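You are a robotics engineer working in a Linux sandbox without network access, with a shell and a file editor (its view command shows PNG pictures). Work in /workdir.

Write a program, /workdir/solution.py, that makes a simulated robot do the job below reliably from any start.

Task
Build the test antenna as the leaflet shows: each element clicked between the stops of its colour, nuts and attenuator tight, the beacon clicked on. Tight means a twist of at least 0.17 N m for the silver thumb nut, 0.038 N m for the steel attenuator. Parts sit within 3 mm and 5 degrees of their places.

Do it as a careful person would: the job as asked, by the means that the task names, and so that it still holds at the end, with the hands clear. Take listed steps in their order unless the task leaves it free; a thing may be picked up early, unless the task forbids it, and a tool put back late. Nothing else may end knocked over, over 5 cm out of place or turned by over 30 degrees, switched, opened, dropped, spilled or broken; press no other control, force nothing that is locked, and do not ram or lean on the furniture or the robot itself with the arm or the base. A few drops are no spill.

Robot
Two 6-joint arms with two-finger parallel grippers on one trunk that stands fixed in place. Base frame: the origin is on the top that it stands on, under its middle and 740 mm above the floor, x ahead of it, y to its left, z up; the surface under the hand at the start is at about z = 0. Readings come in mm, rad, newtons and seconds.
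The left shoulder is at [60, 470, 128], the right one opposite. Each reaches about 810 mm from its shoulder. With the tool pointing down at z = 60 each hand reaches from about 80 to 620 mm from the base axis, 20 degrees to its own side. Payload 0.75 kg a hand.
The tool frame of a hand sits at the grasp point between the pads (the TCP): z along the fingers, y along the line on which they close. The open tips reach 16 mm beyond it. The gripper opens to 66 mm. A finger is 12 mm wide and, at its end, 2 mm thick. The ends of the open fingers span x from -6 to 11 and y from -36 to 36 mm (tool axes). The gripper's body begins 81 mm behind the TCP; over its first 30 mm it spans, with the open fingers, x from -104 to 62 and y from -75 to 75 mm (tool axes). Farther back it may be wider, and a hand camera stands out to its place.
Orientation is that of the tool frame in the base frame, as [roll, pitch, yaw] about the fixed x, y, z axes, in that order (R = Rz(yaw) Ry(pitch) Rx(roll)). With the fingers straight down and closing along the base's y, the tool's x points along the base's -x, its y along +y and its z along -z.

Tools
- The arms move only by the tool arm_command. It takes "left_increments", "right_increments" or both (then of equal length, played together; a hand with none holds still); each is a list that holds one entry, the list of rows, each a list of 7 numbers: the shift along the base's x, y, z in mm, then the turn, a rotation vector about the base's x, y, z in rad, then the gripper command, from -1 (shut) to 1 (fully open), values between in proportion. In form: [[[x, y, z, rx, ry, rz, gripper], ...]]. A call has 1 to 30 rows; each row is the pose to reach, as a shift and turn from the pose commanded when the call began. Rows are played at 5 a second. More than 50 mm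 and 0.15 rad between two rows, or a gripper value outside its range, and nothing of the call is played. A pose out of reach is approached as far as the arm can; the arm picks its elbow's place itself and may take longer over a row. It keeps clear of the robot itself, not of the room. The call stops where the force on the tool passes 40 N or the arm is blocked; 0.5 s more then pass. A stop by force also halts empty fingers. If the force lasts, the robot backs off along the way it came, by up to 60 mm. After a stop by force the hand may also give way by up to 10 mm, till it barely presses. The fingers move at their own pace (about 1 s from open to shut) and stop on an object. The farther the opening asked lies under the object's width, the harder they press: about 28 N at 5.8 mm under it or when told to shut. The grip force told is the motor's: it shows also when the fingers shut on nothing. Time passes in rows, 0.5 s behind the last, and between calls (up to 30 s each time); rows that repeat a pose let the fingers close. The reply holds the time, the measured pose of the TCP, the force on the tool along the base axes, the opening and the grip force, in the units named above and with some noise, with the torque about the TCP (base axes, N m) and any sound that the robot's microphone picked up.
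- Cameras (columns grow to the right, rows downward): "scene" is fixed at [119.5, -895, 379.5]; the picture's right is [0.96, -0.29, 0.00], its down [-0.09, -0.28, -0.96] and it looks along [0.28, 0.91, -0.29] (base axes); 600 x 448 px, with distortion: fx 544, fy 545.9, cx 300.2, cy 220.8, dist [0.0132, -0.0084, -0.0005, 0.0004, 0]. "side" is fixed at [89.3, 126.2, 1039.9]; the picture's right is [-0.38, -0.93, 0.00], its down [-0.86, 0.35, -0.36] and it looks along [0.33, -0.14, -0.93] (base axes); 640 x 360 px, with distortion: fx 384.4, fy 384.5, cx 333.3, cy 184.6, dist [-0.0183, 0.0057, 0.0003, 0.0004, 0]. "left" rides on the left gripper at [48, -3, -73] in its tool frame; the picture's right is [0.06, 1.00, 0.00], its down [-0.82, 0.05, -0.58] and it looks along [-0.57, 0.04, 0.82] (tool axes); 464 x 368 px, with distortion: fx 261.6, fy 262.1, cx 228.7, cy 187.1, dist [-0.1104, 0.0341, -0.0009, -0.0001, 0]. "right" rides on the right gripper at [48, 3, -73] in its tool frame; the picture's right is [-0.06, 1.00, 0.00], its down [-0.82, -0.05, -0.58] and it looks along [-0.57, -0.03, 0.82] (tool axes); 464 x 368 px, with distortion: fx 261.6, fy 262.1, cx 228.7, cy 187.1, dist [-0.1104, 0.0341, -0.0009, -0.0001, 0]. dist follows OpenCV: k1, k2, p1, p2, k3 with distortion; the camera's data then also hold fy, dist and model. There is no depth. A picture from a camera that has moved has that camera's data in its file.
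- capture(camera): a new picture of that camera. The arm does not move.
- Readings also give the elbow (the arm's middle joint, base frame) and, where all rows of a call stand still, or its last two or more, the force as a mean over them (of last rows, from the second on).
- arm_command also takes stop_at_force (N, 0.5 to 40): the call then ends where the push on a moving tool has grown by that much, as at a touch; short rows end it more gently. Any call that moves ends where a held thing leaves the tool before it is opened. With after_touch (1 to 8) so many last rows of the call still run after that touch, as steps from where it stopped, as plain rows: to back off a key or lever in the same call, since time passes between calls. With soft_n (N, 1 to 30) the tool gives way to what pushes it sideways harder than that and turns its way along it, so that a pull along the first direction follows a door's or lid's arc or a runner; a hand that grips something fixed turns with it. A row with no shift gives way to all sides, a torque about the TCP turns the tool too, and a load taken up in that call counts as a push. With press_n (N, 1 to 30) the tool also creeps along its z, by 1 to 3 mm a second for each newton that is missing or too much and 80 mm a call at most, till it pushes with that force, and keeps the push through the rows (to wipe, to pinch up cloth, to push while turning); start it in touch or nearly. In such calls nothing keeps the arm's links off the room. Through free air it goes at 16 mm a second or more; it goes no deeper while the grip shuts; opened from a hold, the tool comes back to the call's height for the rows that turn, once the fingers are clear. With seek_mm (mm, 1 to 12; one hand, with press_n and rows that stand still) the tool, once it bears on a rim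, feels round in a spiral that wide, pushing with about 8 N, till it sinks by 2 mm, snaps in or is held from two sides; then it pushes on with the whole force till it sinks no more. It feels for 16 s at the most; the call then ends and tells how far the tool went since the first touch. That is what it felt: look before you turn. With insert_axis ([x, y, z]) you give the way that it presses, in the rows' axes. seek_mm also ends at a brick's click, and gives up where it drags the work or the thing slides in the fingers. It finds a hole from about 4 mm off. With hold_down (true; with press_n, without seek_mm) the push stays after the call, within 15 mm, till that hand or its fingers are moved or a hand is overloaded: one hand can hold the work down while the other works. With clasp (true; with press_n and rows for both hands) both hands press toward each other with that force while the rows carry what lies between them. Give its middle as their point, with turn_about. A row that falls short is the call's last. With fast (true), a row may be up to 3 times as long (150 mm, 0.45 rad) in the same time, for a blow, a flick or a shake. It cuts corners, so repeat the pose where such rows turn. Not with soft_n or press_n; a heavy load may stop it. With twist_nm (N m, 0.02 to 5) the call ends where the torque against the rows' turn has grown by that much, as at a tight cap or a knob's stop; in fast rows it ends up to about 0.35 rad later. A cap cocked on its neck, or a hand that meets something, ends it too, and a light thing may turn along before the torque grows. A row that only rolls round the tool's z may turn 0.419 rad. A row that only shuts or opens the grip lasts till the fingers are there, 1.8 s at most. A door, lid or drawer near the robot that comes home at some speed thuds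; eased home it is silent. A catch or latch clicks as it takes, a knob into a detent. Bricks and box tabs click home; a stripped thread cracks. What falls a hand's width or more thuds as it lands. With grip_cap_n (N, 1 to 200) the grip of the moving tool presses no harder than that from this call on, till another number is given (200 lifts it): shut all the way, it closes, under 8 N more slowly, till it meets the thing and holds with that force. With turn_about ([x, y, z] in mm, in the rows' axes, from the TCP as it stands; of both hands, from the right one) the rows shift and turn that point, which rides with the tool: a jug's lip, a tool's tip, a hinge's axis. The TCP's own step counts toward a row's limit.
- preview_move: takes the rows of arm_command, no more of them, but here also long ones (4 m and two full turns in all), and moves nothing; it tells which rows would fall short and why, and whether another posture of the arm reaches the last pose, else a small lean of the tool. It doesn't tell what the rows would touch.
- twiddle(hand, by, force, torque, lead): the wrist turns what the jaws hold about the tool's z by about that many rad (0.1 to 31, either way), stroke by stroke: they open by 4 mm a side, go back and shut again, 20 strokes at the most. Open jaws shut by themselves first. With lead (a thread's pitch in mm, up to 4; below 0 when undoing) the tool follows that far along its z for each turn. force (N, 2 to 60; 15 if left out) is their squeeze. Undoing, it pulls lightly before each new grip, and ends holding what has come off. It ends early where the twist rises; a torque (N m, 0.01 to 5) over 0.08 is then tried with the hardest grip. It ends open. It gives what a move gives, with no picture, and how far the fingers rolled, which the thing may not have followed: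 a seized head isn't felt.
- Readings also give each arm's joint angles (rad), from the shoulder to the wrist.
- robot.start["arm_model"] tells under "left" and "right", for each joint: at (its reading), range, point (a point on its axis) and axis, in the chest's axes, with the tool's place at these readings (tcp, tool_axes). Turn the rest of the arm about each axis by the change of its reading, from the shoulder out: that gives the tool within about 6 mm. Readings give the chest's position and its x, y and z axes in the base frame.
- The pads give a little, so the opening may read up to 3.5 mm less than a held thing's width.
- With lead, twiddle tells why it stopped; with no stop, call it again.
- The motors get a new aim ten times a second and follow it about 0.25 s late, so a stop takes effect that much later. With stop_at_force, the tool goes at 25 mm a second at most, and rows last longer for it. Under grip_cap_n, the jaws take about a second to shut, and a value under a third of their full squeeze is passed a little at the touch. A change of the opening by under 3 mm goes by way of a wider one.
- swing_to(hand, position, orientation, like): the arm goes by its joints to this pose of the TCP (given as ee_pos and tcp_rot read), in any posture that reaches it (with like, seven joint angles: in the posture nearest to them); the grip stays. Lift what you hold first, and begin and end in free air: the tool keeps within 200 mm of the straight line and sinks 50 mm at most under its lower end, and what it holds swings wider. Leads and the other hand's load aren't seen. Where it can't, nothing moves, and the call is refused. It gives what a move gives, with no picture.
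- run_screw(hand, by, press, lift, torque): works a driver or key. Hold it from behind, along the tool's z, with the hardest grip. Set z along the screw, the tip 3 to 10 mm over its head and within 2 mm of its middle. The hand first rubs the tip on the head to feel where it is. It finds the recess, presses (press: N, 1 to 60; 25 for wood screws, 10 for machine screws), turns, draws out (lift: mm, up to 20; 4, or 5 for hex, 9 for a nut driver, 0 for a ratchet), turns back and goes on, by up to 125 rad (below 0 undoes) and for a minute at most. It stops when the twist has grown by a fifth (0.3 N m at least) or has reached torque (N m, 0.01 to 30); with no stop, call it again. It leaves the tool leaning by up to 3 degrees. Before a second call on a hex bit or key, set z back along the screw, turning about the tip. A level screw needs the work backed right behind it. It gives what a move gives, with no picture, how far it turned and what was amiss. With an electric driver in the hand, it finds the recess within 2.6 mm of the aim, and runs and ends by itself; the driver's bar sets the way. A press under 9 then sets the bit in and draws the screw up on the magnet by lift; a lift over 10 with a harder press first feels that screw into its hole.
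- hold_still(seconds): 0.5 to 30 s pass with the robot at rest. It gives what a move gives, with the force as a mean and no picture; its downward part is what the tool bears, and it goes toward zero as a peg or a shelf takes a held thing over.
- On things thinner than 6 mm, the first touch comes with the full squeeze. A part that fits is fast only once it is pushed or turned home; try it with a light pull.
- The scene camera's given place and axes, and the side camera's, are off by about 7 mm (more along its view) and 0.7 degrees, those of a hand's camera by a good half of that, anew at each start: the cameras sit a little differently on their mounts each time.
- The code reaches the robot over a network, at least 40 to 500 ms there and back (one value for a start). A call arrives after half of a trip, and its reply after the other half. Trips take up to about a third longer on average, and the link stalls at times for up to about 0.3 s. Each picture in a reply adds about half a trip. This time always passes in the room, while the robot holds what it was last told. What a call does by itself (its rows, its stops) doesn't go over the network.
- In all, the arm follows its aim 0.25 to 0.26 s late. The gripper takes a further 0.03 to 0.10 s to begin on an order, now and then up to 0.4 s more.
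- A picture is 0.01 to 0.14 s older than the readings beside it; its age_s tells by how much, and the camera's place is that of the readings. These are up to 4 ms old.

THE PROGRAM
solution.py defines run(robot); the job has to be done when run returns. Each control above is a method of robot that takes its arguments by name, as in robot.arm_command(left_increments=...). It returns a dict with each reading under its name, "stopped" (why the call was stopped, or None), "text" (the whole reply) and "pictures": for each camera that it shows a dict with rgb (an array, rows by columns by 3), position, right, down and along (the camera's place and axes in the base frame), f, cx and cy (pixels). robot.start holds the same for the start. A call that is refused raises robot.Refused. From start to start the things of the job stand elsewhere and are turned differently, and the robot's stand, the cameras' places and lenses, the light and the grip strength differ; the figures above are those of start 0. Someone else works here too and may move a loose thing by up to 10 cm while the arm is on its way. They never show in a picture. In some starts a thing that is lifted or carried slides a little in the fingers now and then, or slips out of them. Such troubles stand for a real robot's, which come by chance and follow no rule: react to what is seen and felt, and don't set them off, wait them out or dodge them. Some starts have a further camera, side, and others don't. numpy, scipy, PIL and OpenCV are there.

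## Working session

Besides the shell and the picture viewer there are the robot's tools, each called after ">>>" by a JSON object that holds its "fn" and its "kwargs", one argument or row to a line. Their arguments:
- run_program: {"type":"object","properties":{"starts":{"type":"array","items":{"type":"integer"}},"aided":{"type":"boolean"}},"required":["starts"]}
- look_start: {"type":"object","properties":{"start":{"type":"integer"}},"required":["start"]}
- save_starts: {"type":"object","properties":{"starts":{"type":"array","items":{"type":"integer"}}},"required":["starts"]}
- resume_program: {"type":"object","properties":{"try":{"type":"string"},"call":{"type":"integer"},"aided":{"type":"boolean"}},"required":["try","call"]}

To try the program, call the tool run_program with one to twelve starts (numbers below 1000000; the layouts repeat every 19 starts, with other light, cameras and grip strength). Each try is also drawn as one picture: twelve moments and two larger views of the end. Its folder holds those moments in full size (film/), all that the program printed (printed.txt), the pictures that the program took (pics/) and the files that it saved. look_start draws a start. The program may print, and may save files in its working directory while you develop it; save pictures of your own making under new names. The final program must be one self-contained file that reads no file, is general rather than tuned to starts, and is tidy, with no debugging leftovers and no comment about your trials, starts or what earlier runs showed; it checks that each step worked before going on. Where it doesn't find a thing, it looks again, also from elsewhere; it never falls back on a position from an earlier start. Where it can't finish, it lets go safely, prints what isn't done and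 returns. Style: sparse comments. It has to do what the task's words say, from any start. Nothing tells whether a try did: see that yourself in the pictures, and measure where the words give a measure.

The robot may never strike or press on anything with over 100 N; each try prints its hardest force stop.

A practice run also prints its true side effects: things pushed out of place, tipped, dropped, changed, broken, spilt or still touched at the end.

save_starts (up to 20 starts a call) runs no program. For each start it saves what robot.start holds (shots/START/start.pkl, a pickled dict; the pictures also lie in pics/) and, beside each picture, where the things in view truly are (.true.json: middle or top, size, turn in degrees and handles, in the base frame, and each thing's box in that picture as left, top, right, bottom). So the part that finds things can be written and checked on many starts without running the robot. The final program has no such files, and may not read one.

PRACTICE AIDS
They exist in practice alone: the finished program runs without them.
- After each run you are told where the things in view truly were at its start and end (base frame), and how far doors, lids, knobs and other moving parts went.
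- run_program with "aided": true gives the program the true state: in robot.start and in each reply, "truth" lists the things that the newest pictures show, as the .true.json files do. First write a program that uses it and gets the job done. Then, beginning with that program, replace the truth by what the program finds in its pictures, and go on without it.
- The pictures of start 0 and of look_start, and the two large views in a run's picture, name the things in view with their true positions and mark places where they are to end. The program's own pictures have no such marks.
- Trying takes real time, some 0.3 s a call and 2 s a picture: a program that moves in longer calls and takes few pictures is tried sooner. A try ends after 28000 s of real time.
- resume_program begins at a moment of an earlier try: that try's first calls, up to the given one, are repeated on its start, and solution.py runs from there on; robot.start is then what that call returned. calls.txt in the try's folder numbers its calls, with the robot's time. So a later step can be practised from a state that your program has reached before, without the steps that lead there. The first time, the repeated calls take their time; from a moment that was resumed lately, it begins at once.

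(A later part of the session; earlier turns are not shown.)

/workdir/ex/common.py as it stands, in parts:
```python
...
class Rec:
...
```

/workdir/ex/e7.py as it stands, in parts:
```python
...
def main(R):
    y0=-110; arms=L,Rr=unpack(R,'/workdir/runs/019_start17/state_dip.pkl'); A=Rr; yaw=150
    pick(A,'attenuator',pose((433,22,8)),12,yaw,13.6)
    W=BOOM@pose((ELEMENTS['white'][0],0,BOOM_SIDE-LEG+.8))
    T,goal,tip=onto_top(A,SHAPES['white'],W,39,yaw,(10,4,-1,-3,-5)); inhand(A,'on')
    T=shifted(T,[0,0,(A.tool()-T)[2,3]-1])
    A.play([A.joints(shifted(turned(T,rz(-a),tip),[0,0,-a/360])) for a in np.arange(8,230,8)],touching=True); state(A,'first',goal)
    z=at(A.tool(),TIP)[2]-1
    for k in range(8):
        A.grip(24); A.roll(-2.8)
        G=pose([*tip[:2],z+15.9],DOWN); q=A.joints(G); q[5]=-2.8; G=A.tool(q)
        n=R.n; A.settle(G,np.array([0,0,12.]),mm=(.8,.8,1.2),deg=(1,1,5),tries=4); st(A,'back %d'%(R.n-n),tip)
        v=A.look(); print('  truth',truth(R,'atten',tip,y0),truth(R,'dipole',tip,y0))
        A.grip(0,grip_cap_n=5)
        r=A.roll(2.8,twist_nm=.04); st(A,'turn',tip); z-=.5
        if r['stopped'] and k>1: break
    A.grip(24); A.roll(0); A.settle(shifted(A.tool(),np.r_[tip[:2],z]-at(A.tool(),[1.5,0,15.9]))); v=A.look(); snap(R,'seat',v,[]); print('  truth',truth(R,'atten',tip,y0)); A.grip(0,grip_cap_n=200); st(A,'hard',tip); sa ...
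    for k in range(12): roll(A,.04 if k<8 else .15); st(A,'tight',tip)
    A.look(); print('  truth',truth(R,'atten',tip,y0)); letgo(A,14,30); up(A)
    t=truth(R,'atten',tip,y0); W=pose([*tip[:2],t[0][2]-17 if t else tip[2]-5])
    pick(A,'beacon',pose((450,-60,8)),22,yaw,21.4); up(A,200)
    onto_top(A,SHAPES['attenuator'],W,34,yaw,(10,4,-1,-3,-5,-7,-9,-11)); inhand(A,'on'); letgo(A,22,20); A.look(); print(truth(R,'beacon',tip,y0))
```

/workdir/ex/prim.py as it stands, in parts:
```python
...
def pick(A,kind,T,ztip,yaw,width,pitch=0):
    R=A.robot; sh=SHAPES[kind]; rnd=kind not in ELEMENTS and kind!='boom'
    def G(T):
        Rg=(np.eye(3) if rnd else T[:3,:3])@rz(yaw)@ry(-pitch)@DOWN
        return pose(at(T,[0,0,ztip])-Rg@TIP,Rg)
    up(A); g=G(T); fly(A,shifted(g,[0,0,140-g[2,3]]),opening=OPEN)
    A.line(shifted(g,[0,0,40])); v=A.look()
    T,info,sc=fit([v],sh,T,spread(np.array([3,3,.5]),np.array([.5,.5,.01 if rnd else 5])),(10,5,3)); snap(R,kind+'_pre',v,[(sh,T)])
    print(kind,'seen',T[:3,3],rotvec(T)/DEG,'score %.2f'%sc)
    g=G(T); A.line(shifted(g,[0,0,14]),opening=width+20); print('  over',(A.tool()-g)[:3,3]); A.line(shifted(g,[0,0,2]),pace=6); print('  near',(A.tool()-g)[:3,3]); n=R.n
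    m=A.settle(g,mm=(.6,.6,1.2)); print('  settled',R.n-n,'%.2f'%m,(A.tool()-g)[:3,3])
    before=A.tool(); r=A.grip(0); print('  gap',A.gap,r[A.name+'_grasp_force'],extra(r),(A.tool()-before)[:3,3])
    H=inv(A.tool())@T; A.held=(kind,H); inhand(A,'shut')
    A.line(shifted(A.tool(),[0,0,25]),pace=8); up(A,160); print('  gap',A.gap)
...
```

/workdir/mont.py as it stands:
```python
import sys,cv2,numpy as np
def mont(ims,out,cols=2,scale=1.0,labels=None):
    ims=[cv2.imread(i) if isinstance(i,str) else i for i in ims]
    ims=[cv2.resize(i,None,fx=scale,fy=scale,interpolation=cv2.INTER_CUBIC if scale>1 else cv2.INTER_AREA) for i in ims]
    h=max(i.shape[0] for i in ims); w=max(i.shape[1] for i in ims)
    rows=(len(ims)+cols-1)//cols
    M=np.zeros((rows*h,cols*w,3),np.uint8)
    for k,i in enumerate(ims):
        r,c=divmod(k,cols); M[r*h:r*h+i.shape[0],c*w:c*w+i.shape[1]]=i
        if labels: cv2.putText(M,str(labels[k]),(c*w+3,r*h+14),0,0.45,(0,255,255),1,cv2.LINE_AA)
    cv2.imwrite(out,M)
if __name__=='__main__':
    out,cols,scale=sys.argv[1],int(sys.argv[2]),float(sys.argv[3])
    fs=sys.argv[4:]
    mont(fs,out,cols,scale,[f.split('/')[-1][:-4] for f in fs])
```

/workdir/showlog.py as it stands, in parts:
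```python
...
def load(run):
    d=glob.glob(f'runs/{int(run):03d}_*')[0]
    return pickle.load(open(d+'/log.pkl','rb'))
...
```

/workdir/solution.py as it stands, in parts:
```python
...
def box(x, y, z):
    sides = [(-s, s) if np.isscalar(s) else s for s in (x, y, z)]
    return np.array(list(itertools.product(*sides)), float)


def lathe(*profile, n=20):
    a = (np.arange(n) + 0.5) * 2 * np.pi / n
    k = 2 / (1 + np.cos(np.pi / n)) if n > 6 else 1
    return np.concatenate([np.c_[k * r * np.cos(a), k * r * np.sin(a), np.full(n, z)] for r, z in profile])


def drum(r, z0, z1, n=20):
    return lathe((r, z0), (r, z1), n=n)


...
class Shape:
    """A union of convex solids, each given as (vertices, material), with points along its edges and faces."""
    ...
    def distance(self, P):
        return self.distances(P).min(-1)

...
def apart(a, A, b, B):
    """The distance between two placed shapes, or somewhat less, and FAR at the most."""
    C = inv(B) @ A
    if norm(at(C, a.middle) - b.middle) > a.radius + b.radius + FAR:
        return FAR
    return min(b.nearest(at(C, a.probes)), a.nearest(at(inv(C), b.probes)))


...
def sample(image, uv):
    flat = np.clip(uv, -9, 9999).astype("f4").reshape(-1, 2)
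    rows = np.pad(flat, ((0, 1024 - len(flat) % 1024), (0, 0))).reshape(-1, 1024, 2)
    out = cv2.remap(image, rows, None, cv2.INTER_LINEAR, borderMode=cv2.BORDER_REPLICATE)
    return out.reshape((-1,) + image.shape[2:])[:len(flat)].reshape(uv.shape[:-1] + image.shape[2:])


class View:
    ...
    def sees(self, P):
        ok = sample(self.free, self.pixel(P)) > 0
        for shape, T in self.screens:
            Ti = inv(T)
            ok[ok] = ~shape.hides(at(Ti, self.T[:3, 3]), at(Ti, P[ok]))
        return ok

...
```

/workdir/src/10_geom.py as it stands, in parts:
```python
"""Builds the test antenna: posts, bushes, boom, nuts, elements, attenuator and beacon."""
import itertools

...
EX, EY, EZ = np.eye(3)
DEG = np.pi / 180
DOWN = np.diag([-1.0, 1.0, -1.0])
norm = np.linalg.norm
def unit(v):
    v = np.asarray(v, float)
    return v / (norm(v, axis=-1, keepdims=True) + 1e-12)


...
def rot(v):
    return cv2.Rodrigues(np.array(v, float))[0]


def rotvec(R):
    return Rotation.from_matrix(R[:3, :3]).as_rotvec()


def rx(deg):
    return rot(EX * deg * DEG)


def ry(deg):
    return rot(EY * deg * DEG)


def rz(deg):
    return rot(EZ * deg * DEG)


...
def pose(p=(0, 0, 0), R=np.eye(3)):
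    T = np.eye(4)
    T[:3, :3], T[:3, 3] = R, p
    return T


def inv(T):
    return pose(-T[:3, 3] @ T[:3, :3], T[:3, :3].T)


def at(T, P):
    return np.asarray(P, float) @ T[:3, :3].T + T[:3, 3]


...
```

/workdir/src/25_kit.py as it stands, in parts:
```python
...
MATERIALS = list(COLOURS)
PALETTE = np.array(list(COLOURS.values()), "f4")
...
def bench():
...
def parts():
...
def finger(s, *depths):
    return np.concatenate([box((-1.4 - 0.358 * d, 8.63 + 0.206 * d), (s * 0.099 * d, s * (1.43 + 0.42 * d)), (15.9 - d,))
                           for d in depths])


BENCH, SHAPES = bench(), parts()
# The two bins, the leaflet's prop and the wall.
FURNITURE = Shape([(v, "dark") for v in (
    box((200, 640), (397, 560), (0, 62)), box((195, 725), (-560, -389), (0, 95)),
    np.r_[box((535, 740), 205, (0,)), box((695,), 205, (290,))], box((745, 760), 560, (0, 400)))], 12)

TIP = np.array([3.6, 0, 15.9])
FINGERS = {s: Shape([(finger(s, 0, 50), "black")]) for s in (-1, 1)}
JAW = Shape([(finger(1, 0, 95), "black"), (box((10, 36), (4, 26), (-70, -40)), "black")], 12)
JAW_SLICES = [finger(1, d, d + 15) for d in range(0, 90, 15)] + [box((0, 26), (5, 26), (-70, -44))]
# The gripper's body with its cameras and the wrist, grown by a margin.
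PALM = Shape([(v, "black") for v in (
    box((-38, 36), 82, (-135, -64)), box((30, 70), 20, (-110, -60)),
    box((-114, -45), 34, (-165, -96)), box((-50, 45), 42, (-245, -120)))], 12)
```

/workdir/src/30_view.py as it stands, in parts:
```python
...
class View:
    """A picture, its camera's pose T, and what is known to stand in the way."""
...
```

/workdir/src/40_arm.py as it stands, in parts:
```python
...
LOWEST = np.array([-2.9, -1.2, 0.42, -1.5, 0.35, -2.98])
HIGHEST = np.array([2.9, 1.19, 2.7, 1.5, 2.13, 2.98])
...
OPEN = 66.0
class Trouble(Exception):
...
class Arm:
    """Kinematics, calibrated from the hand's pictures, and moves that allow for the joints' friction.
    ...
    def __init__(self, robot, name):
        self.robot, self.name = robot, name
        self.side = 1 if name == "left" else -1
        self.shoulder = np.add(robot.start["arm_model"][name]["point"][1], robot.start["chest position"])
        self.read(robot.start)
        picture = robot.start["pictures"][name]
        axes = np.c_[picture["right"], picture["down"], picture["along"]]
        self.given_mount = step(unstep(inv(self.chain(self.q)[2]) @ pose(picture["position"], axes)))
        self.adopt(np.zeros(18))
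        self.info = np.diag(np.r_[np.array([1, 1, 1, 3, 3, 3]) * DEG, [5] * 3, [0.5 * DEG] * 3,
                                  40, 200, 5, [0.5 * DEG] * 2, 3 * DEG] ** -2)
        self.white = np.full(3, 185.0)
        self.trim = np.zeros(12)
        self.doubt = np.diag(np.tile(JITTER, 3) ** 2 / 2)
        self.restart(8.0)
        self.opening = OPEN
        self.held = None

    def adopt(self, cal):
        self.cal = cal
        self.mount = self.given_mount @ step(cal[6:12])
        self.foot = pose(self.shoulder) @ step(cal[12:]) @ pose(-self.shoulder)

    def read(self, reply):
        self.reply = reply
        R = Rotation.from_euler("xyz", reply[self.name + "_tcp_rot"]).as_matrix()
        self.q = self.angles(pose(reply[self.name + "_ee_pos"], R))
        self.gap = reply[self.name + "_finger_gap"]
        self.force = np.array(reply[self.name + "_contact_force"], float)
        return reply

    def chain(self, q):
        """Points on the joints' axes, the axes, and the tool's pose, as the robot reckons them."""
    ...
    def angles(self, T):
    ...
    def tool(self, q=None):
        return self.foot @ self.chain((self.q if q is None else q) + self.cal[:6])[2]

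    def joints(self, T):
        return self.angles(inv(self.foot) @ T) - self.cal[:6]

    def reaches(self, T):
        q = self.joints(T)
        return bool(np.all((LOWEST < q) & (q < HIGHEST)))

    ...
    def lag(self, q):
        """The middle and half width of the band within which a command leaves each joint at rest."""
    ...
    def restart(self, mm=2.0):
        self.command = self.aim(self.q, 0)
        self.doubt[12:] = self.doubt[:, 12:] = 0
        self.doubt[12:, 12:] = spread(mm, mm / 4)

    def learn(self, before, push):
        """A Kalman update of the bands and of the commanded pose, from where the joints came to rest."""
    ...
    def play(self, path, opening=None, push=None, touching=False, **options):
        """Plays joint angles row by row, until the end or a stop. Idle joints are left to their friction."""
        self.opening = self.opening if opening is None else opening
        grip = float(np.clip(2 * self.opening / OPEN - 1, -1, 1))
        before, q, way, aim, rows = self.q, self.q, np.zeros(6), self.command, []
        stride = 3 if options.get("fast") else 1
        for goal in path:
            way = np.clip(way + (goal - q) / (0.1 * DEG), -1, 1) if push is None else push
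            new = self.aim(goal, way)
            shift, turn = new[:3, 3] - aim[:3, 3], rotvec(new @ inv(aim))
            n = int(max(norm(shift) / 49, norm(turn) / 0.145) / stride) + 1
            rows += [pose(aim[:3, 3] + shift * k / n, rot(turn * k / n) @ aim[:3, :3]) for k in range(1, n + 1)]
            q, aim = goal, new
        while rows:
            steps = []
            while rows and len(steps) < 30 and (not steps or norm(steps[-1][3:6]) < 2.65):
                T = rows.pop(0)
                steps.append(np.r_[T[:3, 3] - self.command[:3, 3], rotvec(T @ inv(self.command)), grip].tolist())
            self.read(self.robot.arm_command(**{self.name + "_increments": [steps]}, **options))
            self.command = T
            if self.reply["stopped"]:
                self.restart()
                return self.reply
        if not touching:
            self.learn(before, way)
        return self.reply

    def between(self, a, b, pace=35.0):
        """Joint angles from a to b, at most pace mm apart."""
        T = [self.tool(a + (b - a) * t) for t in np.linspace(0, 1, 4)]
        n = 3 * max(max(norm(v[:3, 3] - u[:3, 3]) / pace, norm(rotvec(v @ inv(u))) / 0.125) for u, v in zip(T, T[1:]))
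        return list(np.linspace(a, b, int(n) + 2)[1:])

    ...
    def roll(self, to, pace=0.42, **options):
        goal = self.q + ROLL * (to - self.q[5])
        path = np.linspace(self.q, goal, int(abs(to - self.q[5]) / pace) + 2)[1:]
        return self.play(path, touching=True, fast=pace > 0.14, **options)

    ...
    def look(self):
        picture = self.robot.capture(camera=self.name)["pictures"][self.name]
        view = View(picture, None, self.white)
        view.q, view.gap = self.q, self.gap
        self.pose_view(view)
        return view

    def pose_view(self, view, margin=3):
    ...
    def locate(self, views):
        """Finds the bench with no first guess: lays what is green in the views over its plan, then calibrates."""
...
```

View /workdir/v/a.png

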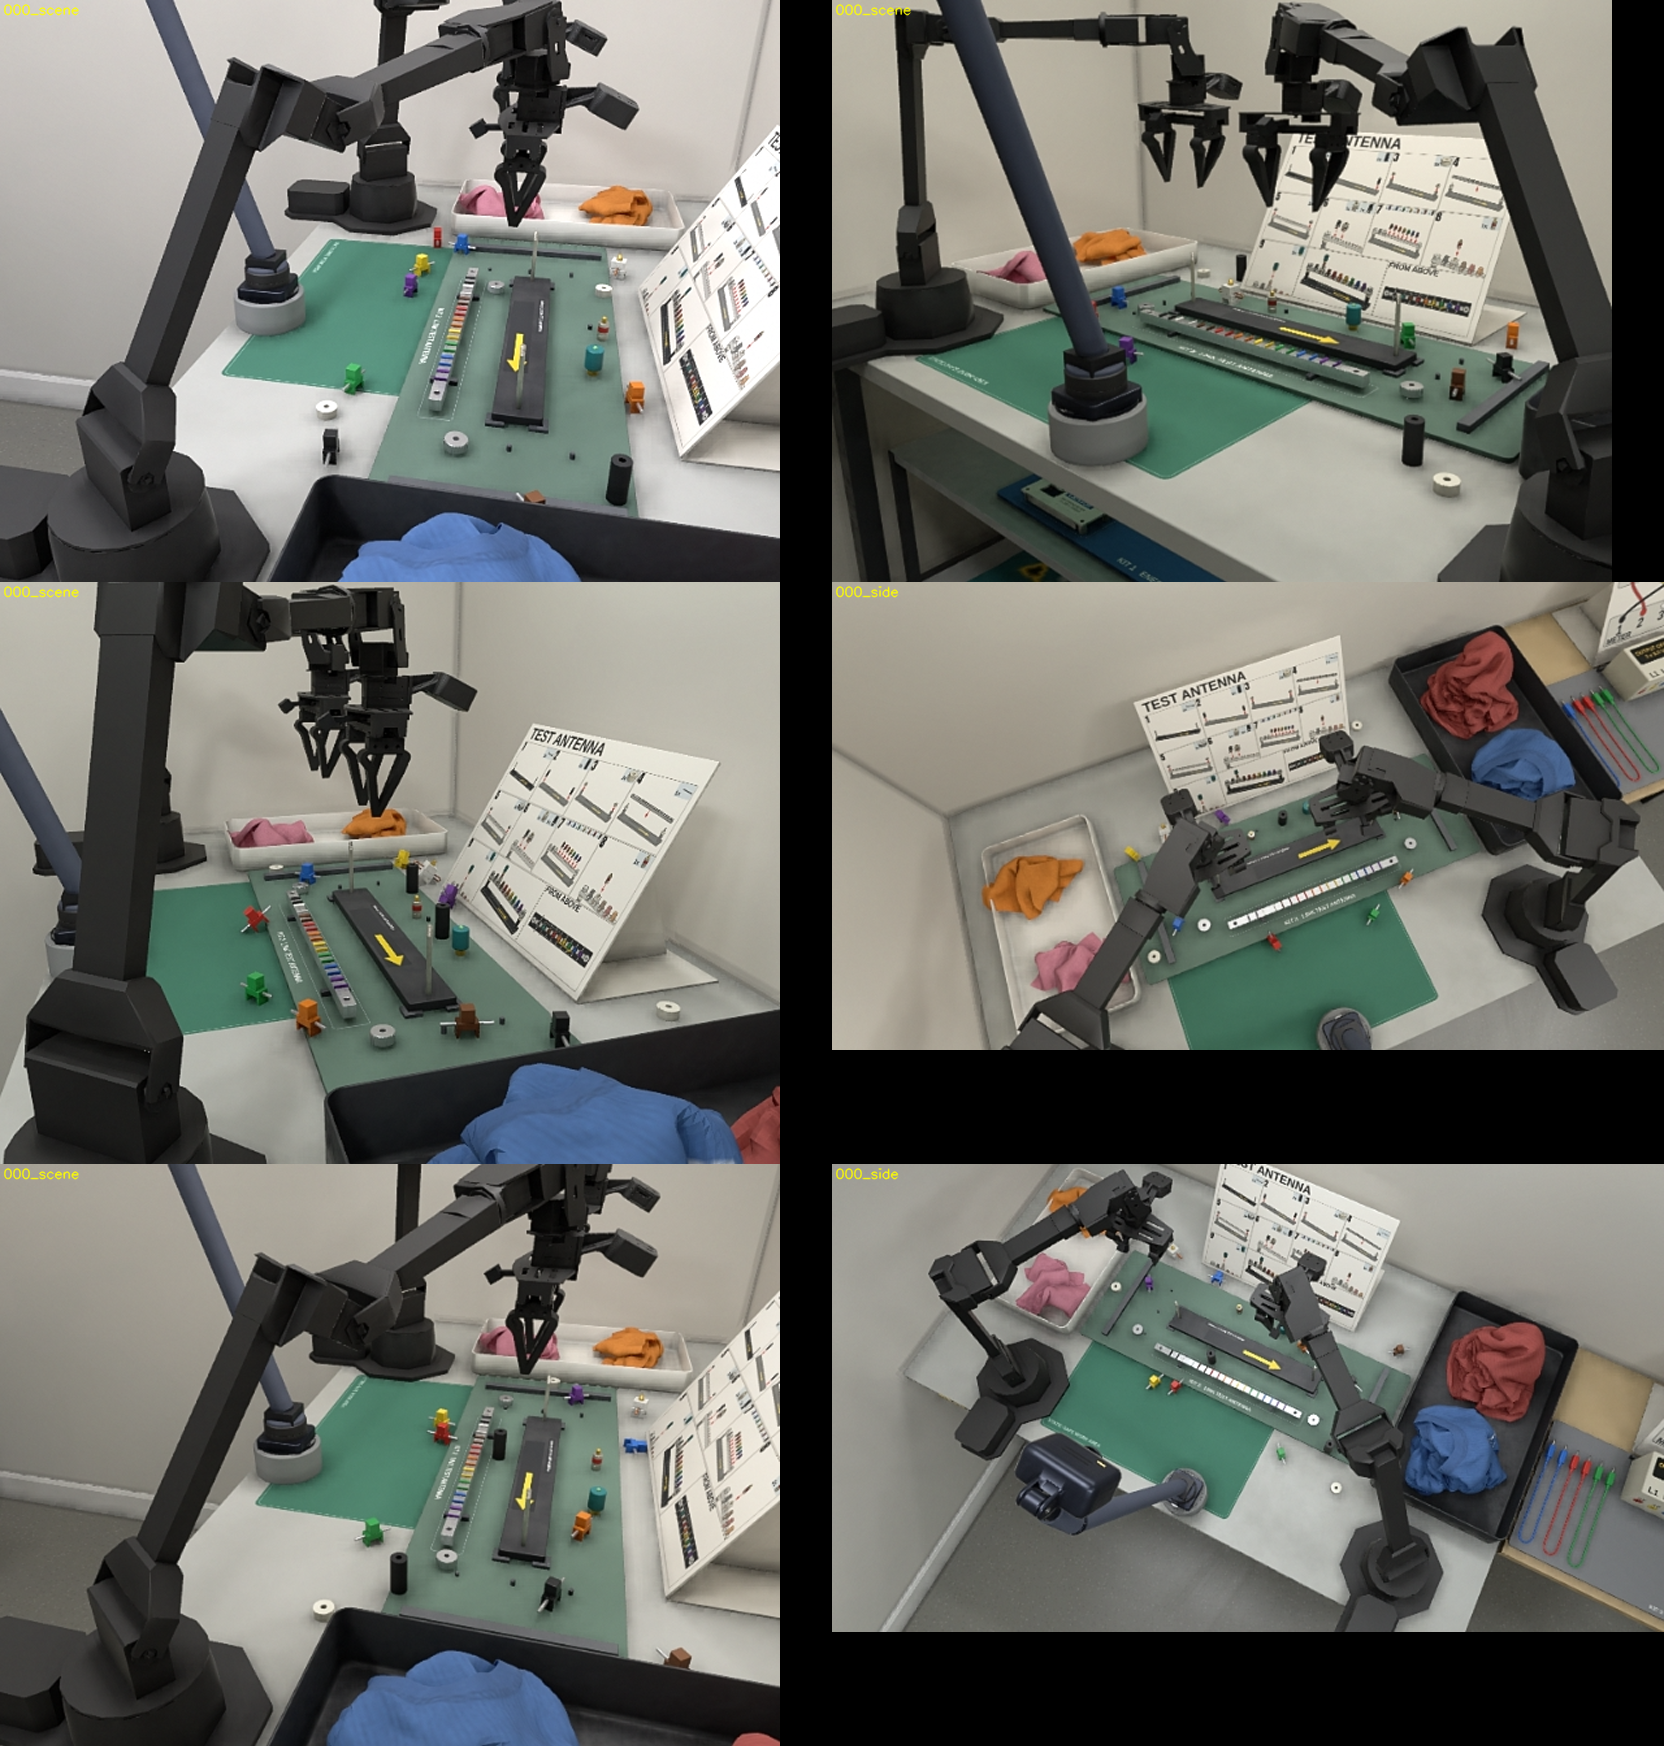

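```bash
cd /workdir && python3 - <<'E'
s=open('src/25_kit.py').read()
i=s.index('BENCH, SHAPES = bench(), parts()')
s=s[:i]+'''BENCH, SHAPES = bench(), parts()
TABLE = Shape([(box((-47, 760), 720, (-30, 0)), "table")], 100)
# The tray, the bin and its heap, the leaflet's prop, the wall.
FURNITURE = Shape([(v, "dark") for v in (
    np.r_[box((208, 608), (398, 670), (0, 52)), box((230, 590), (430, 640), (76,))],
    box((208, 736), (-720, -391), (0, 80)),
    np.r_[box((250, 700), (-680, -425), (80,)), box((300, 660), (-600, -500), (185,))],
    np.r_[box((535, 745), 205, (0,)), box((695,), 205, (290,))], box((747, 760), 720, (0, 600)))], 12)
MAST = Shape([(drum(44, 0, 45, 12), "dark"), (drum(42, 45, 85, 12), "dark"),
              (np.r_[lathe((19, 80), n=8), lathe((19, 600), n=8) - 120 * EX], "dark")], 12)
STAND = Shape([(drum(113, 0, 22, 12), "black"), (drum(66, 22, 300, 12), "black")], 12)

TIP = np.array([3.6, 0, 15.9])
FINGERS = {s: Shape([(finger(s, 0, 50), "black")]) for s in (-1, 1)}
JAW = Shape([(np.r_[finger(1, 0, 56), box((-28, 29), (7, 29), (-74, -56))], "black")], 4)
JAW_SLICES = [finger(1, d, d + 15) for d in range(0, 90, 15)] + [box((0, 26), (5, 26), (-70, -44))]
# The fingers' rail, the camera, the bracket opposite, the wrist.
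PALM = Shape([(v, "black") for v in (
    box((-38, 30), 78, (-101, -72)), box((30, 63), 14, (-91, -71)),
    np.r_[box((-118, -38), 34, (-136, -112)), box((-112, -96), 34, (-93,))], drum(38, -225, -101, 8))], 10)


'''
open('src/25_kit.py','w').write(s)
s=open('src/40_arm.py').read()
s=s.replace('''            if self.reply["stopped"]:
                self.restart()
                return self.reply
        if not touching:
            self.learn(before, way)
        return self.reply
''','''            self.heard += str(self.reply.get("heard") or "")
            stop = self.reply["stopped"]
            if stop:
                self.read(self.robot.hold_still(seconds=0.5))
                self.restart()
                if not touching or "left the tool" in stop:
                    raise Trouble(stop)
                return stop
        if not touching:
            if norm((self.tool() - self.tool(q))[:3, 3]) > 15:
                raise Trouble("the hand fell short of its aim")
            self.learn(before, way)
        return None
''')
s=s.replace('''"""Plays joint angles row by row, until the end or a stop. Idle joints are left to their friction."""''','''"""Plays joint angles row by row, leaving idle joints to their friction. Tells of a stop while touching."""''')
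s=s.replace("        self.held = None\n","        self.held, self.hold, self.heard, self.parked = None, None, \"\", False\n")
s=s.replace("        self.pose_view(view)\n        return view","        self.pose_view(view)\n        return view")
open('src/40_arm.py','w').write(s)
E
cat > src/50_scene.py <<'E'
# ---------------------------------------------------------------- the scene: room to move, places to look from

HERE = np.eye(4)
REGION = np.array([[20.0, -388.0], [735.0, 395.0]])


def heights():
    plan = np.zeros((900, 800), "f4")
    for solid in sorted(BENCH.solids, key=lambda v: v[:, 2].max()):
        if solid[:, 2].max() < 30 and np.ptp(solid[:, 0]) > 6:
            cv2.fillConvexPoly(plan, cv2.convexHull((solid[:, :2] + [0, 450]).round().astype(np.int32)), solid[:, 2].max())
    return plan


HEIGHTS = heights()


def floor(P):
    return sample(HEIGHTS, np.asarray(P)[..., :2] + [0, 450])


def rested(shape, R, xy):
    P = shape.hull @ R.T + [*xy[:2], 0]
    return pose([*xy[:2], np.max(floor(P) - P[:, 2])], R)


def grid(region, pitch, height):
    P = np.stack(np.meshgrid(*[np.arange(a, b + 1, pitch) for a, b in np.transpose(region)]), -1)
    return np.dstack([P, floor(P) + height])


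def hand(T, opening):
    return [(JAW, T @ pose((0, s * opening / 2, 0), np.diag([1, s, 1]))) for s in (-1, 1)] + [(PALM, T)]


def room(pieces, solids):
    return min(apart(*piece, *solid) - 3 * (piece[0] is PALM) for piece in pieces for solid in solids)


def pointing(x, y, z, yaw, pitch):
    return pose((x, y, z), rz(yaw) @ ry(-pitch) @ DOWN)


class Part:
    def __init__(self, kind):
        self.kind, self.shape = kind, SHAPES[kind]
        self.T, self.mounted = None, False


class Scene:
    def __init__(self, robot):
        self.arms = [Arm(robot, "left"), Arm(robot, "right")]
        self.parts = [Part(kind) for kind in list(SHAPES) + ["post", "bush", "nut"]]
        self.rng = np.random.default_rng(0)

    def solids(self, arm, *without):
        found = [(BENCH, HERE), (FURNITURE, HERE), (MAST, arm.foot)]
        for each in self.arms:
            found += [(STAND, each.foot @ pose(each.shoulder * [1, 1, 0]))]
            found += hand(each.tool(), each.gap) if each is not arm and each.parked else []
        return found + [(p.shape, p.T) for p in self.parts if p.T is not None and p not in (arm.held, *without)] + [
            (TABLE, HERE)]

    # ---- travel

    def detours(self, arm, goal):
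        def raised(T, z, x=np.inf):
            return pose((min(T[0, 3], x), T[1, 3], max(T[2, 3], z)), T[:3, :3])

        start = arm.tool()
        yield []
        for z in (90, 125, 160, 195, 240):
            yield [raised(start, z), raised(goal, z)]
        for z in (125, 170, 220):
            yield [raised(start, z), raised(start, z, 440), raised(goal, z, 440), raised(goal, z)]
        for _ in range(40):
            a, b = [T @ pose(-self.rng.uniform(0, 60) * EZ) for T in (start, goal)]
            p = at(arm.foot, self.rng.uniform([230, 0, 130], [420, 250, 250]) * [1, arm.side, 1])
            yield [a, raised(a, p[2]), pose(p, a[:3, :3]), pose(p, b[:3, :3]), raised(b, p[2]), b]

    def fly(self, arm, goal, opening=None):
        """Takes the hand to a pose through free air."""
        for other in self.arms:
            if other is not arm and not other.parked:
                self.park(other)
        solids, width = self.solids(arm), arm.gap if arm.held else max(arm.gap, opening or 0)

        def room_at(T):
            return room(hand(T, width) + ([(arm.held.shape, T @ arm.hold)] if arm.held else []), solids)

        ends = [(T[:3, 3], room_at(T) - 1) for T in (arm.tool(), goal)]
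        least, best = min(3, *(free for _, free in ends)), (15, None)
        for detour in self.detours(arm, goal):
            stops = [arm.q] + [np.clip(arm.joints(T), LOWEST, HIGHEST) for T in detour + [goal]]
            legs = [(a, b) for a, b in zip(stops, stops[1:]) if abs(a - b).max() > 0.002]
            short = 0
            for T in (arm.tool(q) for leg in legs for q in arm.between(*leg, 18)):
                free = room_at(T)
                wanted = min(18, *(end + 0.15 * norm(T[:3, 3] - p) for p, end in ends))
                short = max(short, wanted - free if free > least else np.inf)
                if short > best[0] - 1:
                    break
            else:
                best = (short, legs)
            if best[0] < 2:
                break
        if best[1] is None:
            raise Trouble("no free way for the hand")
        arm.parked, path = False, []
        for a, b in best[1]:
            rows = arm.between(a, b, 30 if arm.held else 42)
            path += rows[:-1] + [b + (a - b) * 0.2 / len(rows), b]
        arm.play(path, opening)

    def rest_pose(self, arm):
        return arm.foot @ pointing(255, 385 * arm.side, 235, -20 * arm.side, 0)

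    def park(self, arm):
        self.fly(arm, self.rest_pose(arm), None if arm.held else OPEN)
        arm.parked = True

    # ---- looking

    def look(self, arm):
        view = arm.look()
        view.arm, view.screens = arm, self.solids(arm, *self.parts)[:-1]
        return view

    def calibrate(self):
        views = []
        for arm in self.arms:
            arm.play(arm.between(arm.q, arm.q - 0.3 * np.eye(6)[0]), touching=True)
        for arm, other in (self.arms, self.arms[::-1]):
            other.play(other.between(other.q, other.joints(self.rest_pose(other))))
            other.parked, arm.parked, own = True, False, []
            for x, y, z, yaw, pitch in ((330, 300, 230, 0, -20), (310, 110, 230, 0, -10), (330, 60, 170, 60, 0),
                                        (380, 130, 170, -60, 10), (170, 90, 230, 0, -20)):
                arm.play(arm.between(arm.q, arm.joints(pointing(x, arm.side * y, z, arm.side * yaw, pitch))))
                own.append(self.look(arm))
            for view in own:
                view.screens = []
            arm.locate(own)
            arm.lens = own[0]
            views += own
        for view in views:
            view.screens = self.solids(view.arm, *self.parts)[:-1]
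        return views

    def outlooks(self, arm, points, distance):
        """Poses at random from which the camera has one of the points clear of the fingers."""
        solids = self.solids(arm)
        for _ in range(60 + len(points) // 4):
            R = rz(self.rng.uniform(0, 360)) @ ry(self.rng.uniform(-20, 15)) @ rx(self.rng.uniform(-10, 10)) @ DOWN
            T = pose(self.rng.choice(points) - R @ (arm.mount[:3, 3] + distance * ry(-18)[:, 2]), R)
            if arm.reaches(T) and room(hand(T, OPEN), solids) > 18:
                view = copy.copy(arm.lens)
                view.tool, view.T, view.q = T, T @ arm.mount, arm.joints(T)
                view.screens = self.solids(arm, *(p for p in self.parts if not p.mounted))[:-1]
                yield view

    def scan(self, points, distance, known=(), times=2, most=16):
        """Takes pictures until each point has been seen from about that distance and from so many sides."""
        def sight(view):
            rays = view.T[:3, 3] - points
            worth = np.clip(5 - 3 * norm(rays, axis=1) / distance, 0, 1) * np.clip(5 * unit(rays)[:, 2] - 2.4, 0, 1)
            return view, unit(rays), worth * view.sees(points)

        def take(_, rays, worth):
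            nonlocal lack
            lack = np.maximum(lack - worth, 0)
            for _, others, value in options:
                value *= 1 - worth * np.clip(1.5 - norm(others - rays, axis=1) / 0.25, 0, 1)

        def merit(option):
            view, _, worth = option
            effort = abs(view.q - view.arm.q).max() + 3 * view.arm.parked
            return np.minimum(worth, lack) @ (1 + lack) * (1 - 0.04 * effort)

        options = [sight(view) for arm in self.arms for view in self.outlooks(arm, points, distance)]
        lack, chosen, views = np.full(len(points), float(times)), [], []
        for view in known:
            take(*sight(view))
        while options and len(chosen) < most:
            option = options.pop(int(np.argmax([merit(o) for o in options])))
            if np.minimum(option[2], lack).sum() < min(6, 0.3 * len(points)):
                break
            take(*option)
            chosen.append(option[0])
        while chosen:
            view = min(chosen, key=lambda v: (v.arm.parked, abs(v.q - v.arm.q).max()))
            chosen.remove(view)
            self.fly(view.arm, view.tool, OPEN)
            views.append(self.look(view.arm))
        return views

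    def spots(self, region, pitch=30):
        P = grid(region, pitch, 8).reshape(-1, 3)
        fixed = self.solids(self.arms[0], *self.parts)
        return P[np.all([shape.distance(at(inv(T), P)) > 3 for shape, T in fixed], axis=0)]


E
sed -i 's/^import itertools$/import copy\nimport itertools/' src/10_geom.py
cat > ex/base.py <<'E'
def save(R,tag,obj): pickle.dump(obj,open(f'state_{tag}.pkl','wb'))
def pack(arms): return [{k:v for k,v in A.__dict__.items() if k not in ('robot','lens','reply','held')} for A in arms]
def packv(V): return [dict({k:x for k,x in v.__dict__.items() if k not in ('rgb','free','screens','arm')},arm=v.arm.name) for v in V]
def run(robot):
    R=Rec(robot,globals().get('N0',0))
    try: main(R)
    except Exception: print(traceback.format_exc())
    R.dump()
E
cat > ex/e10.py <<'E'
Y0=[-60,40,-110,-10]
def main(R):
    t=time.process_time(); S=Scene(R); V=S.calibrate(); print('cal',R.n,time.process_time()-t)
    V2=S.scan(S.spots(REGION),280,V); print('scan',len(V2),R.n,time.process_time()-t)
    y0=min(Y0,key=lambda y:abs(y+S.arms[0].foot[1,3]))
    truth={(t['name'],tuple(t['centre'])):t for l in R.log for t in (l[2].get('truth') or [])}
    truth=[dict(t,centre=np.array(t['centre'])-[0,y0,0]) for t in truth.values()]
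    close=[]
    def dump(): save(R,'survey',dict(arms=pack(S.arms),far=packv(V+V2),truth=truth,close=close))
    dump()
    pickd=[t for t in truth if t['tilt']>10 or any(k in t['name'] for k in ('dipole','reflector'))]+[t for t in truth if 'nut' in t['name']][:1]+[t for t in truth if 'bush' in t['name']][:1]
    for t in sorted(pickd,key=lambda t:-t['centre'][1]):
        close.append((t,packv(S.scan(t['centre']+box(18,18,(0,14)),160,most=3)))); print(t['name'],len(close[-1][1]))
    dump()
E
cat > bx.sh <<'E'
#!/bin/bash
cd /workdir; cat src/[1-8]*.py ex/common.py ex/base.py ex/$1.py > solution.py; python3 -c "import solution"
E
./bx.sh e10
```

```text
(no output)
```

```bash
cd /workdir && cat > mock.py <<'E'
from dev import *
def faces(sh):
    if not hasattr(sh,'_f'):
        sh._f=[]
        for k,V in enumerate(sh.solids):
            a=sh.first[k]; b=sh.first[k+1] if k+1<len(sh.first) else len(sh.planes)
            for pl in sh.planes[a:b]:
                P=V[abs(V@pl[:3]+pl[3])<.02]
                if len(P)<3: continue
                c=P.mean(0); u=unit(P[0]-c); w=np.cross(pl[:3],u); sh._f.append((P[np.argsort(np.arctan2((P-c)@w,(P-c)@u))],pl[:3].astype(float),sh.material[k]))
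    return sh._f
class Mock:
    class Refused(Exception): pass
    def __init__(s,layout,parts=None,seed=0):
        s.rng=np.random.default_rng(seed); s.start=pickle.load(open(f'/workdir/shots/{layout}/start.pkl','rb')); s.y0=Y0[layout%19]
        s.A={n:Arm(s,n) for n in ('left','right')}; s.t=0; s.n=0; s.pics=0; s.bumps=[]
        for A in s.A.values(): A.adopt(np.r_[s.rng.normal(0,1,6)*DEG*[.3,.3,.3,1.5,1.5,1.5],np.zeros(6),0,-s.y0,0,0,0,0]); A.cap=200
        s.parts=parts if parts is not None else []
        p=s.start['pictures']['left']; v=View(p,np.eye(4),185); s.lens=p
        uv=np.stack(np.meshgrid(np.arange(464),np.arange(368)),-1).reshape(-1,2); d=v.rays(uv); s.map=(d[:,:2]/d[:,2:]*520+[560,450]).reshape(368,464,2).astype('f4')
    def render(s,C,items):
        im=np.full((900,1120,3),170,'u1'); iz=np.zeros((900,1120),'f4'); Ci=inv(C)
        for sh,T in items:
            M=Ci@T; m=at(M,sh.middle)
            if sh.radius<100 and (m[2]<-sh.radius or max(abs(m[:2]))-2*sh.radius>1.1*m[2]): continue
            for P,n,mat in faces(sh):
                X=at(M,P); nc=M[:3,:3]@n; d=nc@X[0]
                if d>=-1e-3 or X[:,2].max()<10: continue
                if X[:,2].min()<10:
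                    Y=[]
                    for a,b in zip(X,np.roll(X,-1,0)):
                        if a[2]>=10: Y.append(a)
                        if (a[2]>=10)!=(b[2]>=10): Y.append(a+(b-a)*(10-a[2])/(b[2]-a[2]))
                    X=np.array(Y)
                uv=X[:,:2]/X[:,2:]*520+[560,450]; lo=np.maximum(np.floor(uv.min(0)),0).astype(int); hi=np.minimum(np.ceil(uv.max(0))+1,[1120,900]).astype(int)
                if (hi<=lo).any(): continue
                x=np.arange(lo[0],hi[0],dtype='f4')[None]; y=np.arange(lo[1],hi[1],dtype='f4')[:,None]
                if (hi-lo).prod()>40000: k=np.zeros((hi-lo)[::-1],'u1'); cv2.fillConvexPoly(k,((uv-lo)*4).round().astype('i4'),1,8,2); k=k>0
                else:
                    k=True; c=uv.mean(0)
                    for a,b in zip(uv,np.roll(uv,-1,0)):
                        e=b-a; sg=np.sign(e[0]*(c[1]-a[1])-e[1]*(c[0]-a[0])); k=k&(sg*(e[0]*(y-a[1])-e[1]*(x-a[0]))>=0)
                z=np.float32(nc[0]/d/520)*(x-560)+(np.float32(nc[1]/d/520)*(y-450)+np.float32(nc[2]/d)); Z=iz[lo[1]:hi[1],lo[0]:hi[0]]; k=k&(z>Z); Z[k]=z[k]
                l,h,a,b=PALETTE[mat,:4]; nw=T[:3,:3]@n; f=.45+.25*nw[2]+.1*nw[0]+.08*nw[1]; f=.2 if MATERIALS[mat]=='hole' else f; c=np.exp([a,0,b]); c=c/c.max()*np.exp(l+(h-l)*f)-.06
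                im[lo[1]:hi[1],lo[0]:hi[0]][k]=np.clip(c*185,0,255)
        out=cv2.remap(cv2.GaussianBlur(im,(0,0),1.3),s.map,None,cv2.INTER_LINEAR)
        return np.clip(out+s.rng.normal(0,1.5,out.shape),0,255).astype('u1')
    def capture(s,camera):
        A=s.A[camera]; s.n+=1; s.pics+=1; s.t+=.3
        items=[(TABLE,HERE),(BENCH,HERE),(FURNITURE,HERE),(MAST,A.foot)]+[(FINGERS[k],A.tool()@pose((0,k*A.gap/2,0))) for k in (1,-1)]+[(p.shape,p.T) for p in s.parts]
        return {'pictures':{camera:dict(s.lens,rgb=s.render(A.tool()@A.mount,items))}}
    def reply(s,**k):
        r=dict(stopped=None,text='',time_s=s.t); r.update(k)
        for n,A in s.A.items():
            T=A.chain(A.q)[2]; r.update({n+'_ee_pos':T[:3,3].round(1).tolist(),n+'_tcp_rot':Rotation.from_matrix(T[:3,:3]).as_euler('xyz').round(3).tolist(),n+'_finger_gap':A.gap,n+'_contact_force':[0,0,getattr(A,'fz',0)],n+'_moment':[0,0,0],n+'_grasp_force':28*(A.held is not None)})
        return r
    def hold_still(s,seconds): s.n+=1; s.t+=seconds; return s.reply()
    def arm_command(s,left_increments=None,right_increments=None,**o):
        A=s.A['left' if left_increments else 'right']; rows=np.array((left_increments or right_increments)[0]); s.n+=1; s.t+=.75; C0=prev=A.command; k=3 if o.get('fast') else 1; out={}
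        assert 1<=len(rows)<=30 and abs(rows[:,6]).max()<=1 and np.isfinite(rows).all()
        A.cap=o.get('grip_cap_n',A.cap)
        for r in rows:
            C=pose(C0[:3,3]+r[:3],rot(r[3:6])@C0[:3,:3]); assert norm((C-prev)[:3,3])<=50*k and norm(rotvec(C@inv(prev)))<=.15*k; A.command=prev=C
            qc=A.angles(C); m,b=A.lag(qc); q0=A.q; A.q=np.clip(A.q,qc-m-b,qc-m+b); s.t+=.2
            s.physics(A,q0,(r[6]+1)*33,o,out)
            if out.get('stopped'): A.restart(); break
        return s.reply(**out)
    def physics(s,A,q0,want,o,out): A.gap=want; s.bump(A)
    def bump(s,A,*but):
        B=[b for b in s.A.values() if b is not A][0]
        sol={'bench':[(BENCH,HERE),(TABLE,HERE)],'furniture':[(FURNITURE,HERE),(MAST,A.foot)],'other':hand(B.tool(),B.gap)}
        for i,p in enumerate(s.parts):
            if p is not A.held and p not in but: sol[p.kind+str(i)]=[(p.shape,p.T)]
        for k,v in sol.items():
            d=min(apart(*a,*b) for a in hand(A.tool(),A.gap) for b in v)
            if d<(-.7 if k!='other' else 20) and (s.n,k) not in s.bumps: s.bumps.append((s.n,k)); print('   BUMP',s.n,A.name,k,'%.1f'%d)
E
cat > t6.py <<'E'
from mock import *
for lay in map(int,sys.argv[1:]):
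    M=Mock(lay); t=time.time(); S=Scene(M); V=S.calibrate(); print('cal',M.n,M.t,time.time()-t,[(A.cal-M.A[A.name].cal)[12:15] for A in S.arms])
    P=S.spots(REGION); V2=S.scan(P,280,V); print('scan',len(P),len(V2),M.n,M.t,time.time()-t)
    n=sum(v.sees(P)*(norm(v.T[:3,3]-P,axis=1)<430) for v in V+V2); print(np.bincount(n),P[n<2][:,:2].tolist())
    for p in ((500,300,16),(678,261,6),(416,-365,14),(507,-5,7),(65,226,20)):
        W=S.scan(p+box(18,18,(0,14)),160,most=3); print(p,len(W),M.t,time.time()-t)
    for i,v in enumerate(V2[:12]): cv2.imwrite(f'v/h{i}.png',v.raw[...,::-1])
E
python3 t6.py 18 14
```

```text
cal 24 37.50000000000001 4.187647819519043 [array([-0.12,  0.34, -1.71]), array([ 0.36, -1.2 ,  1.28])]
scan 496 10 45 76.35000000000036 7.806342840194702
[  0   9  80 107 123  58  45  30  28  15   0   1] [[200.0, -388.0], [230.0, -328.0], [170.0, -298.0], [20.0, 152.0], [590.0, 212.0], [620.0, 212.0], [650.0, 212.0], [710.0, 212.0], [710.0, 392.0]]
(500, 300, 16) 2 80.65000000000039 8.528585195541382
(678, 261, 6) 0 80.65000000000039 8.554649114608765
(416, -365, 14) 2 89.70000000000047 9.309820413589478
(507, -5, 7) 2 95.60000000000052 9.914135217666626
(65, 226, 20) 2 101.50000000000057 10.820873498916626
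cal 24 38.30000000000002 4.347534894943237 [array([-3.9 ,  0.37,  2.81]), array([ 0.81, -0.33, -1.24])]
scan 509 10 45 72.55000000000032 7.230421304702759
[  2   8  67 150 126  81  53  21   1] [[20.0, -388.0], [50.0, -388.0], [20.0, -358.0], [710.0, -358.0], [710.0, 272.0], [20.0, 302.0], [680.0, 302.0], [710.0, 302.0], [170.0, 392.0], [350.0, 392.0]]
(500, 300, 16) 2 79.25000000000038 8.089439153671265
(678, 261, 6) 0 79.25000000000038 8.130266904830933
(416, -365, 14) 2 90.9000000000005 8.842711448669434
(507, -5, 7) 2 101.95000000000061 9.527411699295044
(65, 226, 20) 2 110.0500000000007 10.422230243682861
```

```bash
cd /workdir && python3 - <<'E'
s=open('src/50_scene.py').read()
s=s.replace('''        for _ in range(60 + len(points) // 4):
            R = rz(self.rng.uniform(0, 360)) @ ry(self.rng.uniform(-20, 15)) @ rx(self.rng.uniform(-10, 10)) @ DOWN
            T = pose(self.rng.choice(points) - R @ (arm.mount[:3, 3] + distance * ry(-18)[:, 2]), R)
''','''        for lean in np.linspace(18, 60, 900):
            yaw, pitch, roll, ahead, aside, far = self.rng.uniform(-1, 1, 6) * [180, lean, lean, 6, lean / 3, 0.15]
            R, ray = rz(yaw) @ ry(pitch) @ rx(roll) @ DOWN, (ry(ahead - 18) @ rx(aside))[:, 2]
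            T = pose(self.rng.choice(points) - R @ (arm.mount[:3, 3] + distance * (1 + far) * ray), R)
''')
s=s.replace('''        options = [sight(view) for arm in self.arms for view in self.outlooks(arm, points, distance)]
''','''        options = [sight(view) for arm in self.arms
                   for view in itertools.islice(self.outlooks(arm, points, distance), 50 + len(points) // 5)]
''')
open('src/50_scene.py','w').write(s)
E
python3 t6.py 3 && python3 mont.py v/a.png 4 0.8 v/h{0,1,2,3,4,5,6,7}.png && ./bx.sh e10
```

```text
cal 24 37.1 4.072402477264404 [array([-0.  ,  0.44, -0.24]), array([ 0.17, -0.59,  0.04])]
scan 504 8 42 75.60000000000038 7.506885051727295
[  0  16 100 138 104  76  35  29   6] [[170.0, -358.0], [170.0, -328.0], [20.0, -298.0], [20.0, -268.0], [20.0, -238.0], [620.0, -238.0], [650.0, -238.0], [20.0, 2.0], [20.0, 122.0], [20.0, 152.0], [710.0, 332.0], [680.0, 362.0], [710.0, 362.0], [20.0, 392.0], [620.0, 392.0], [710.0, 392.0]]
(500, 300, 16) 2 81.70000000000043 8.272964000701904
(678, 261, 6) 2 92.55000000000054 9.435054302215576
(416, -365, 14) 2 101.80000000000062 10.705235719680786
(507, -5, 7) 2 107.90000000000067 11.890095710754395
(65, 226, 20) 2 113.20000000000071 12.954908847808838
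```

View /workdir/v/a.png

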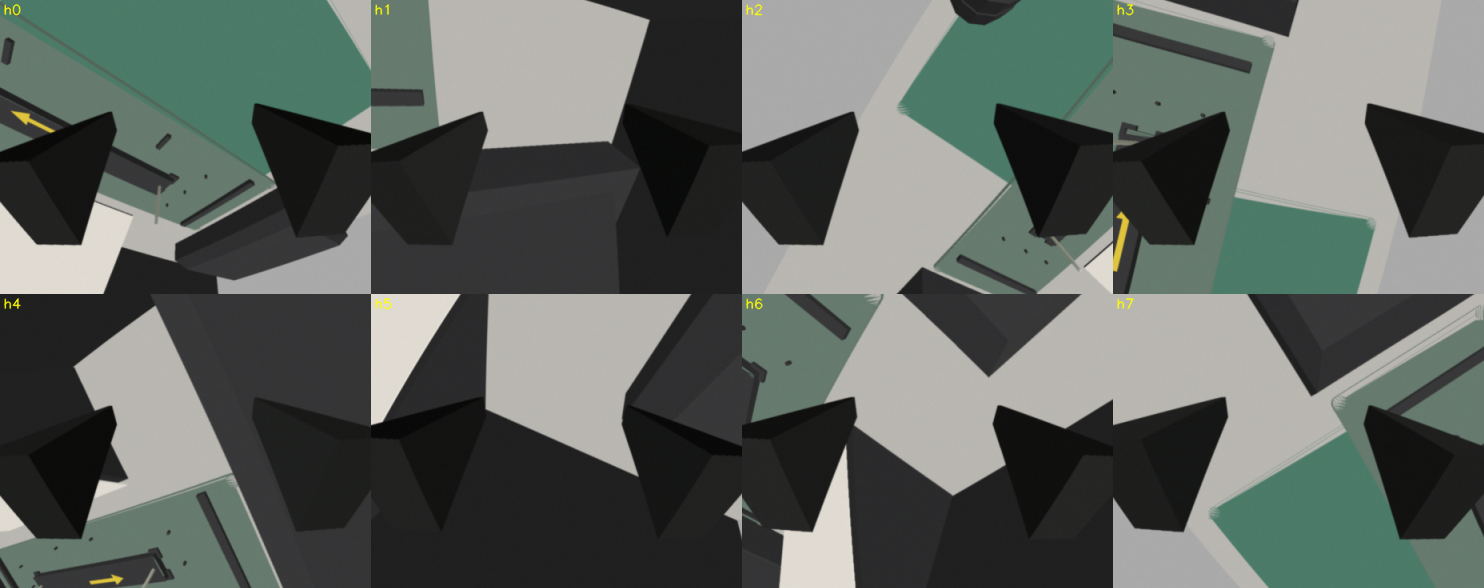

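```bash
cd /workdir && sed -i 's/if arm.reaches(T) and room(hand(T, OPEN), solids) > 18:/if T[2, 3] > 85 and arm.reaches(T) and room(hand(T, OPEN), solids) > 18:/' src/50_scene.py && sed -i 's/,160,most=3/,170,most=3/' ex/e10.py t6.py && python3 t6.py 3 && ./bx.sh e10
```

```text
cal 24 37.1 4.295708417892456 [array([-0.  ,  0.44, -0.24]), array([ 0.17, -0.59,  0.04])]
scan 504 8 42 75.60000000000038 7.948531627655029
[  0  16 100 138 104  76  35  29   6] [[170.0, -358.0], [170.0, -328.0], [20.0, -298.0], [20.0, -268.0], [20.0, -238.0], [620.0, -238.0], [650.0, -238.0], [20.0, 2.0], [20.0, 122.0], [20.0, 152.0], [710.0, 332.0], [680.0, 362.0], [710.0, 362.0], [20.0, 392.0], [620.0, 392.0], [710.0, 392.0]]
(500, 300, 16) 2 81.70000000000043 8.763733863830566
(678, 261, 6) 2 92.55000000000054 9.663485050201416
(416, -365, 14) 2 100.6000000000006 10.872355461120605
(507, -5, 7) 2 106.30000000000065 12.099864959716797
(65, 226, 20) 2 111.8000000000007 13.345276117324829
```

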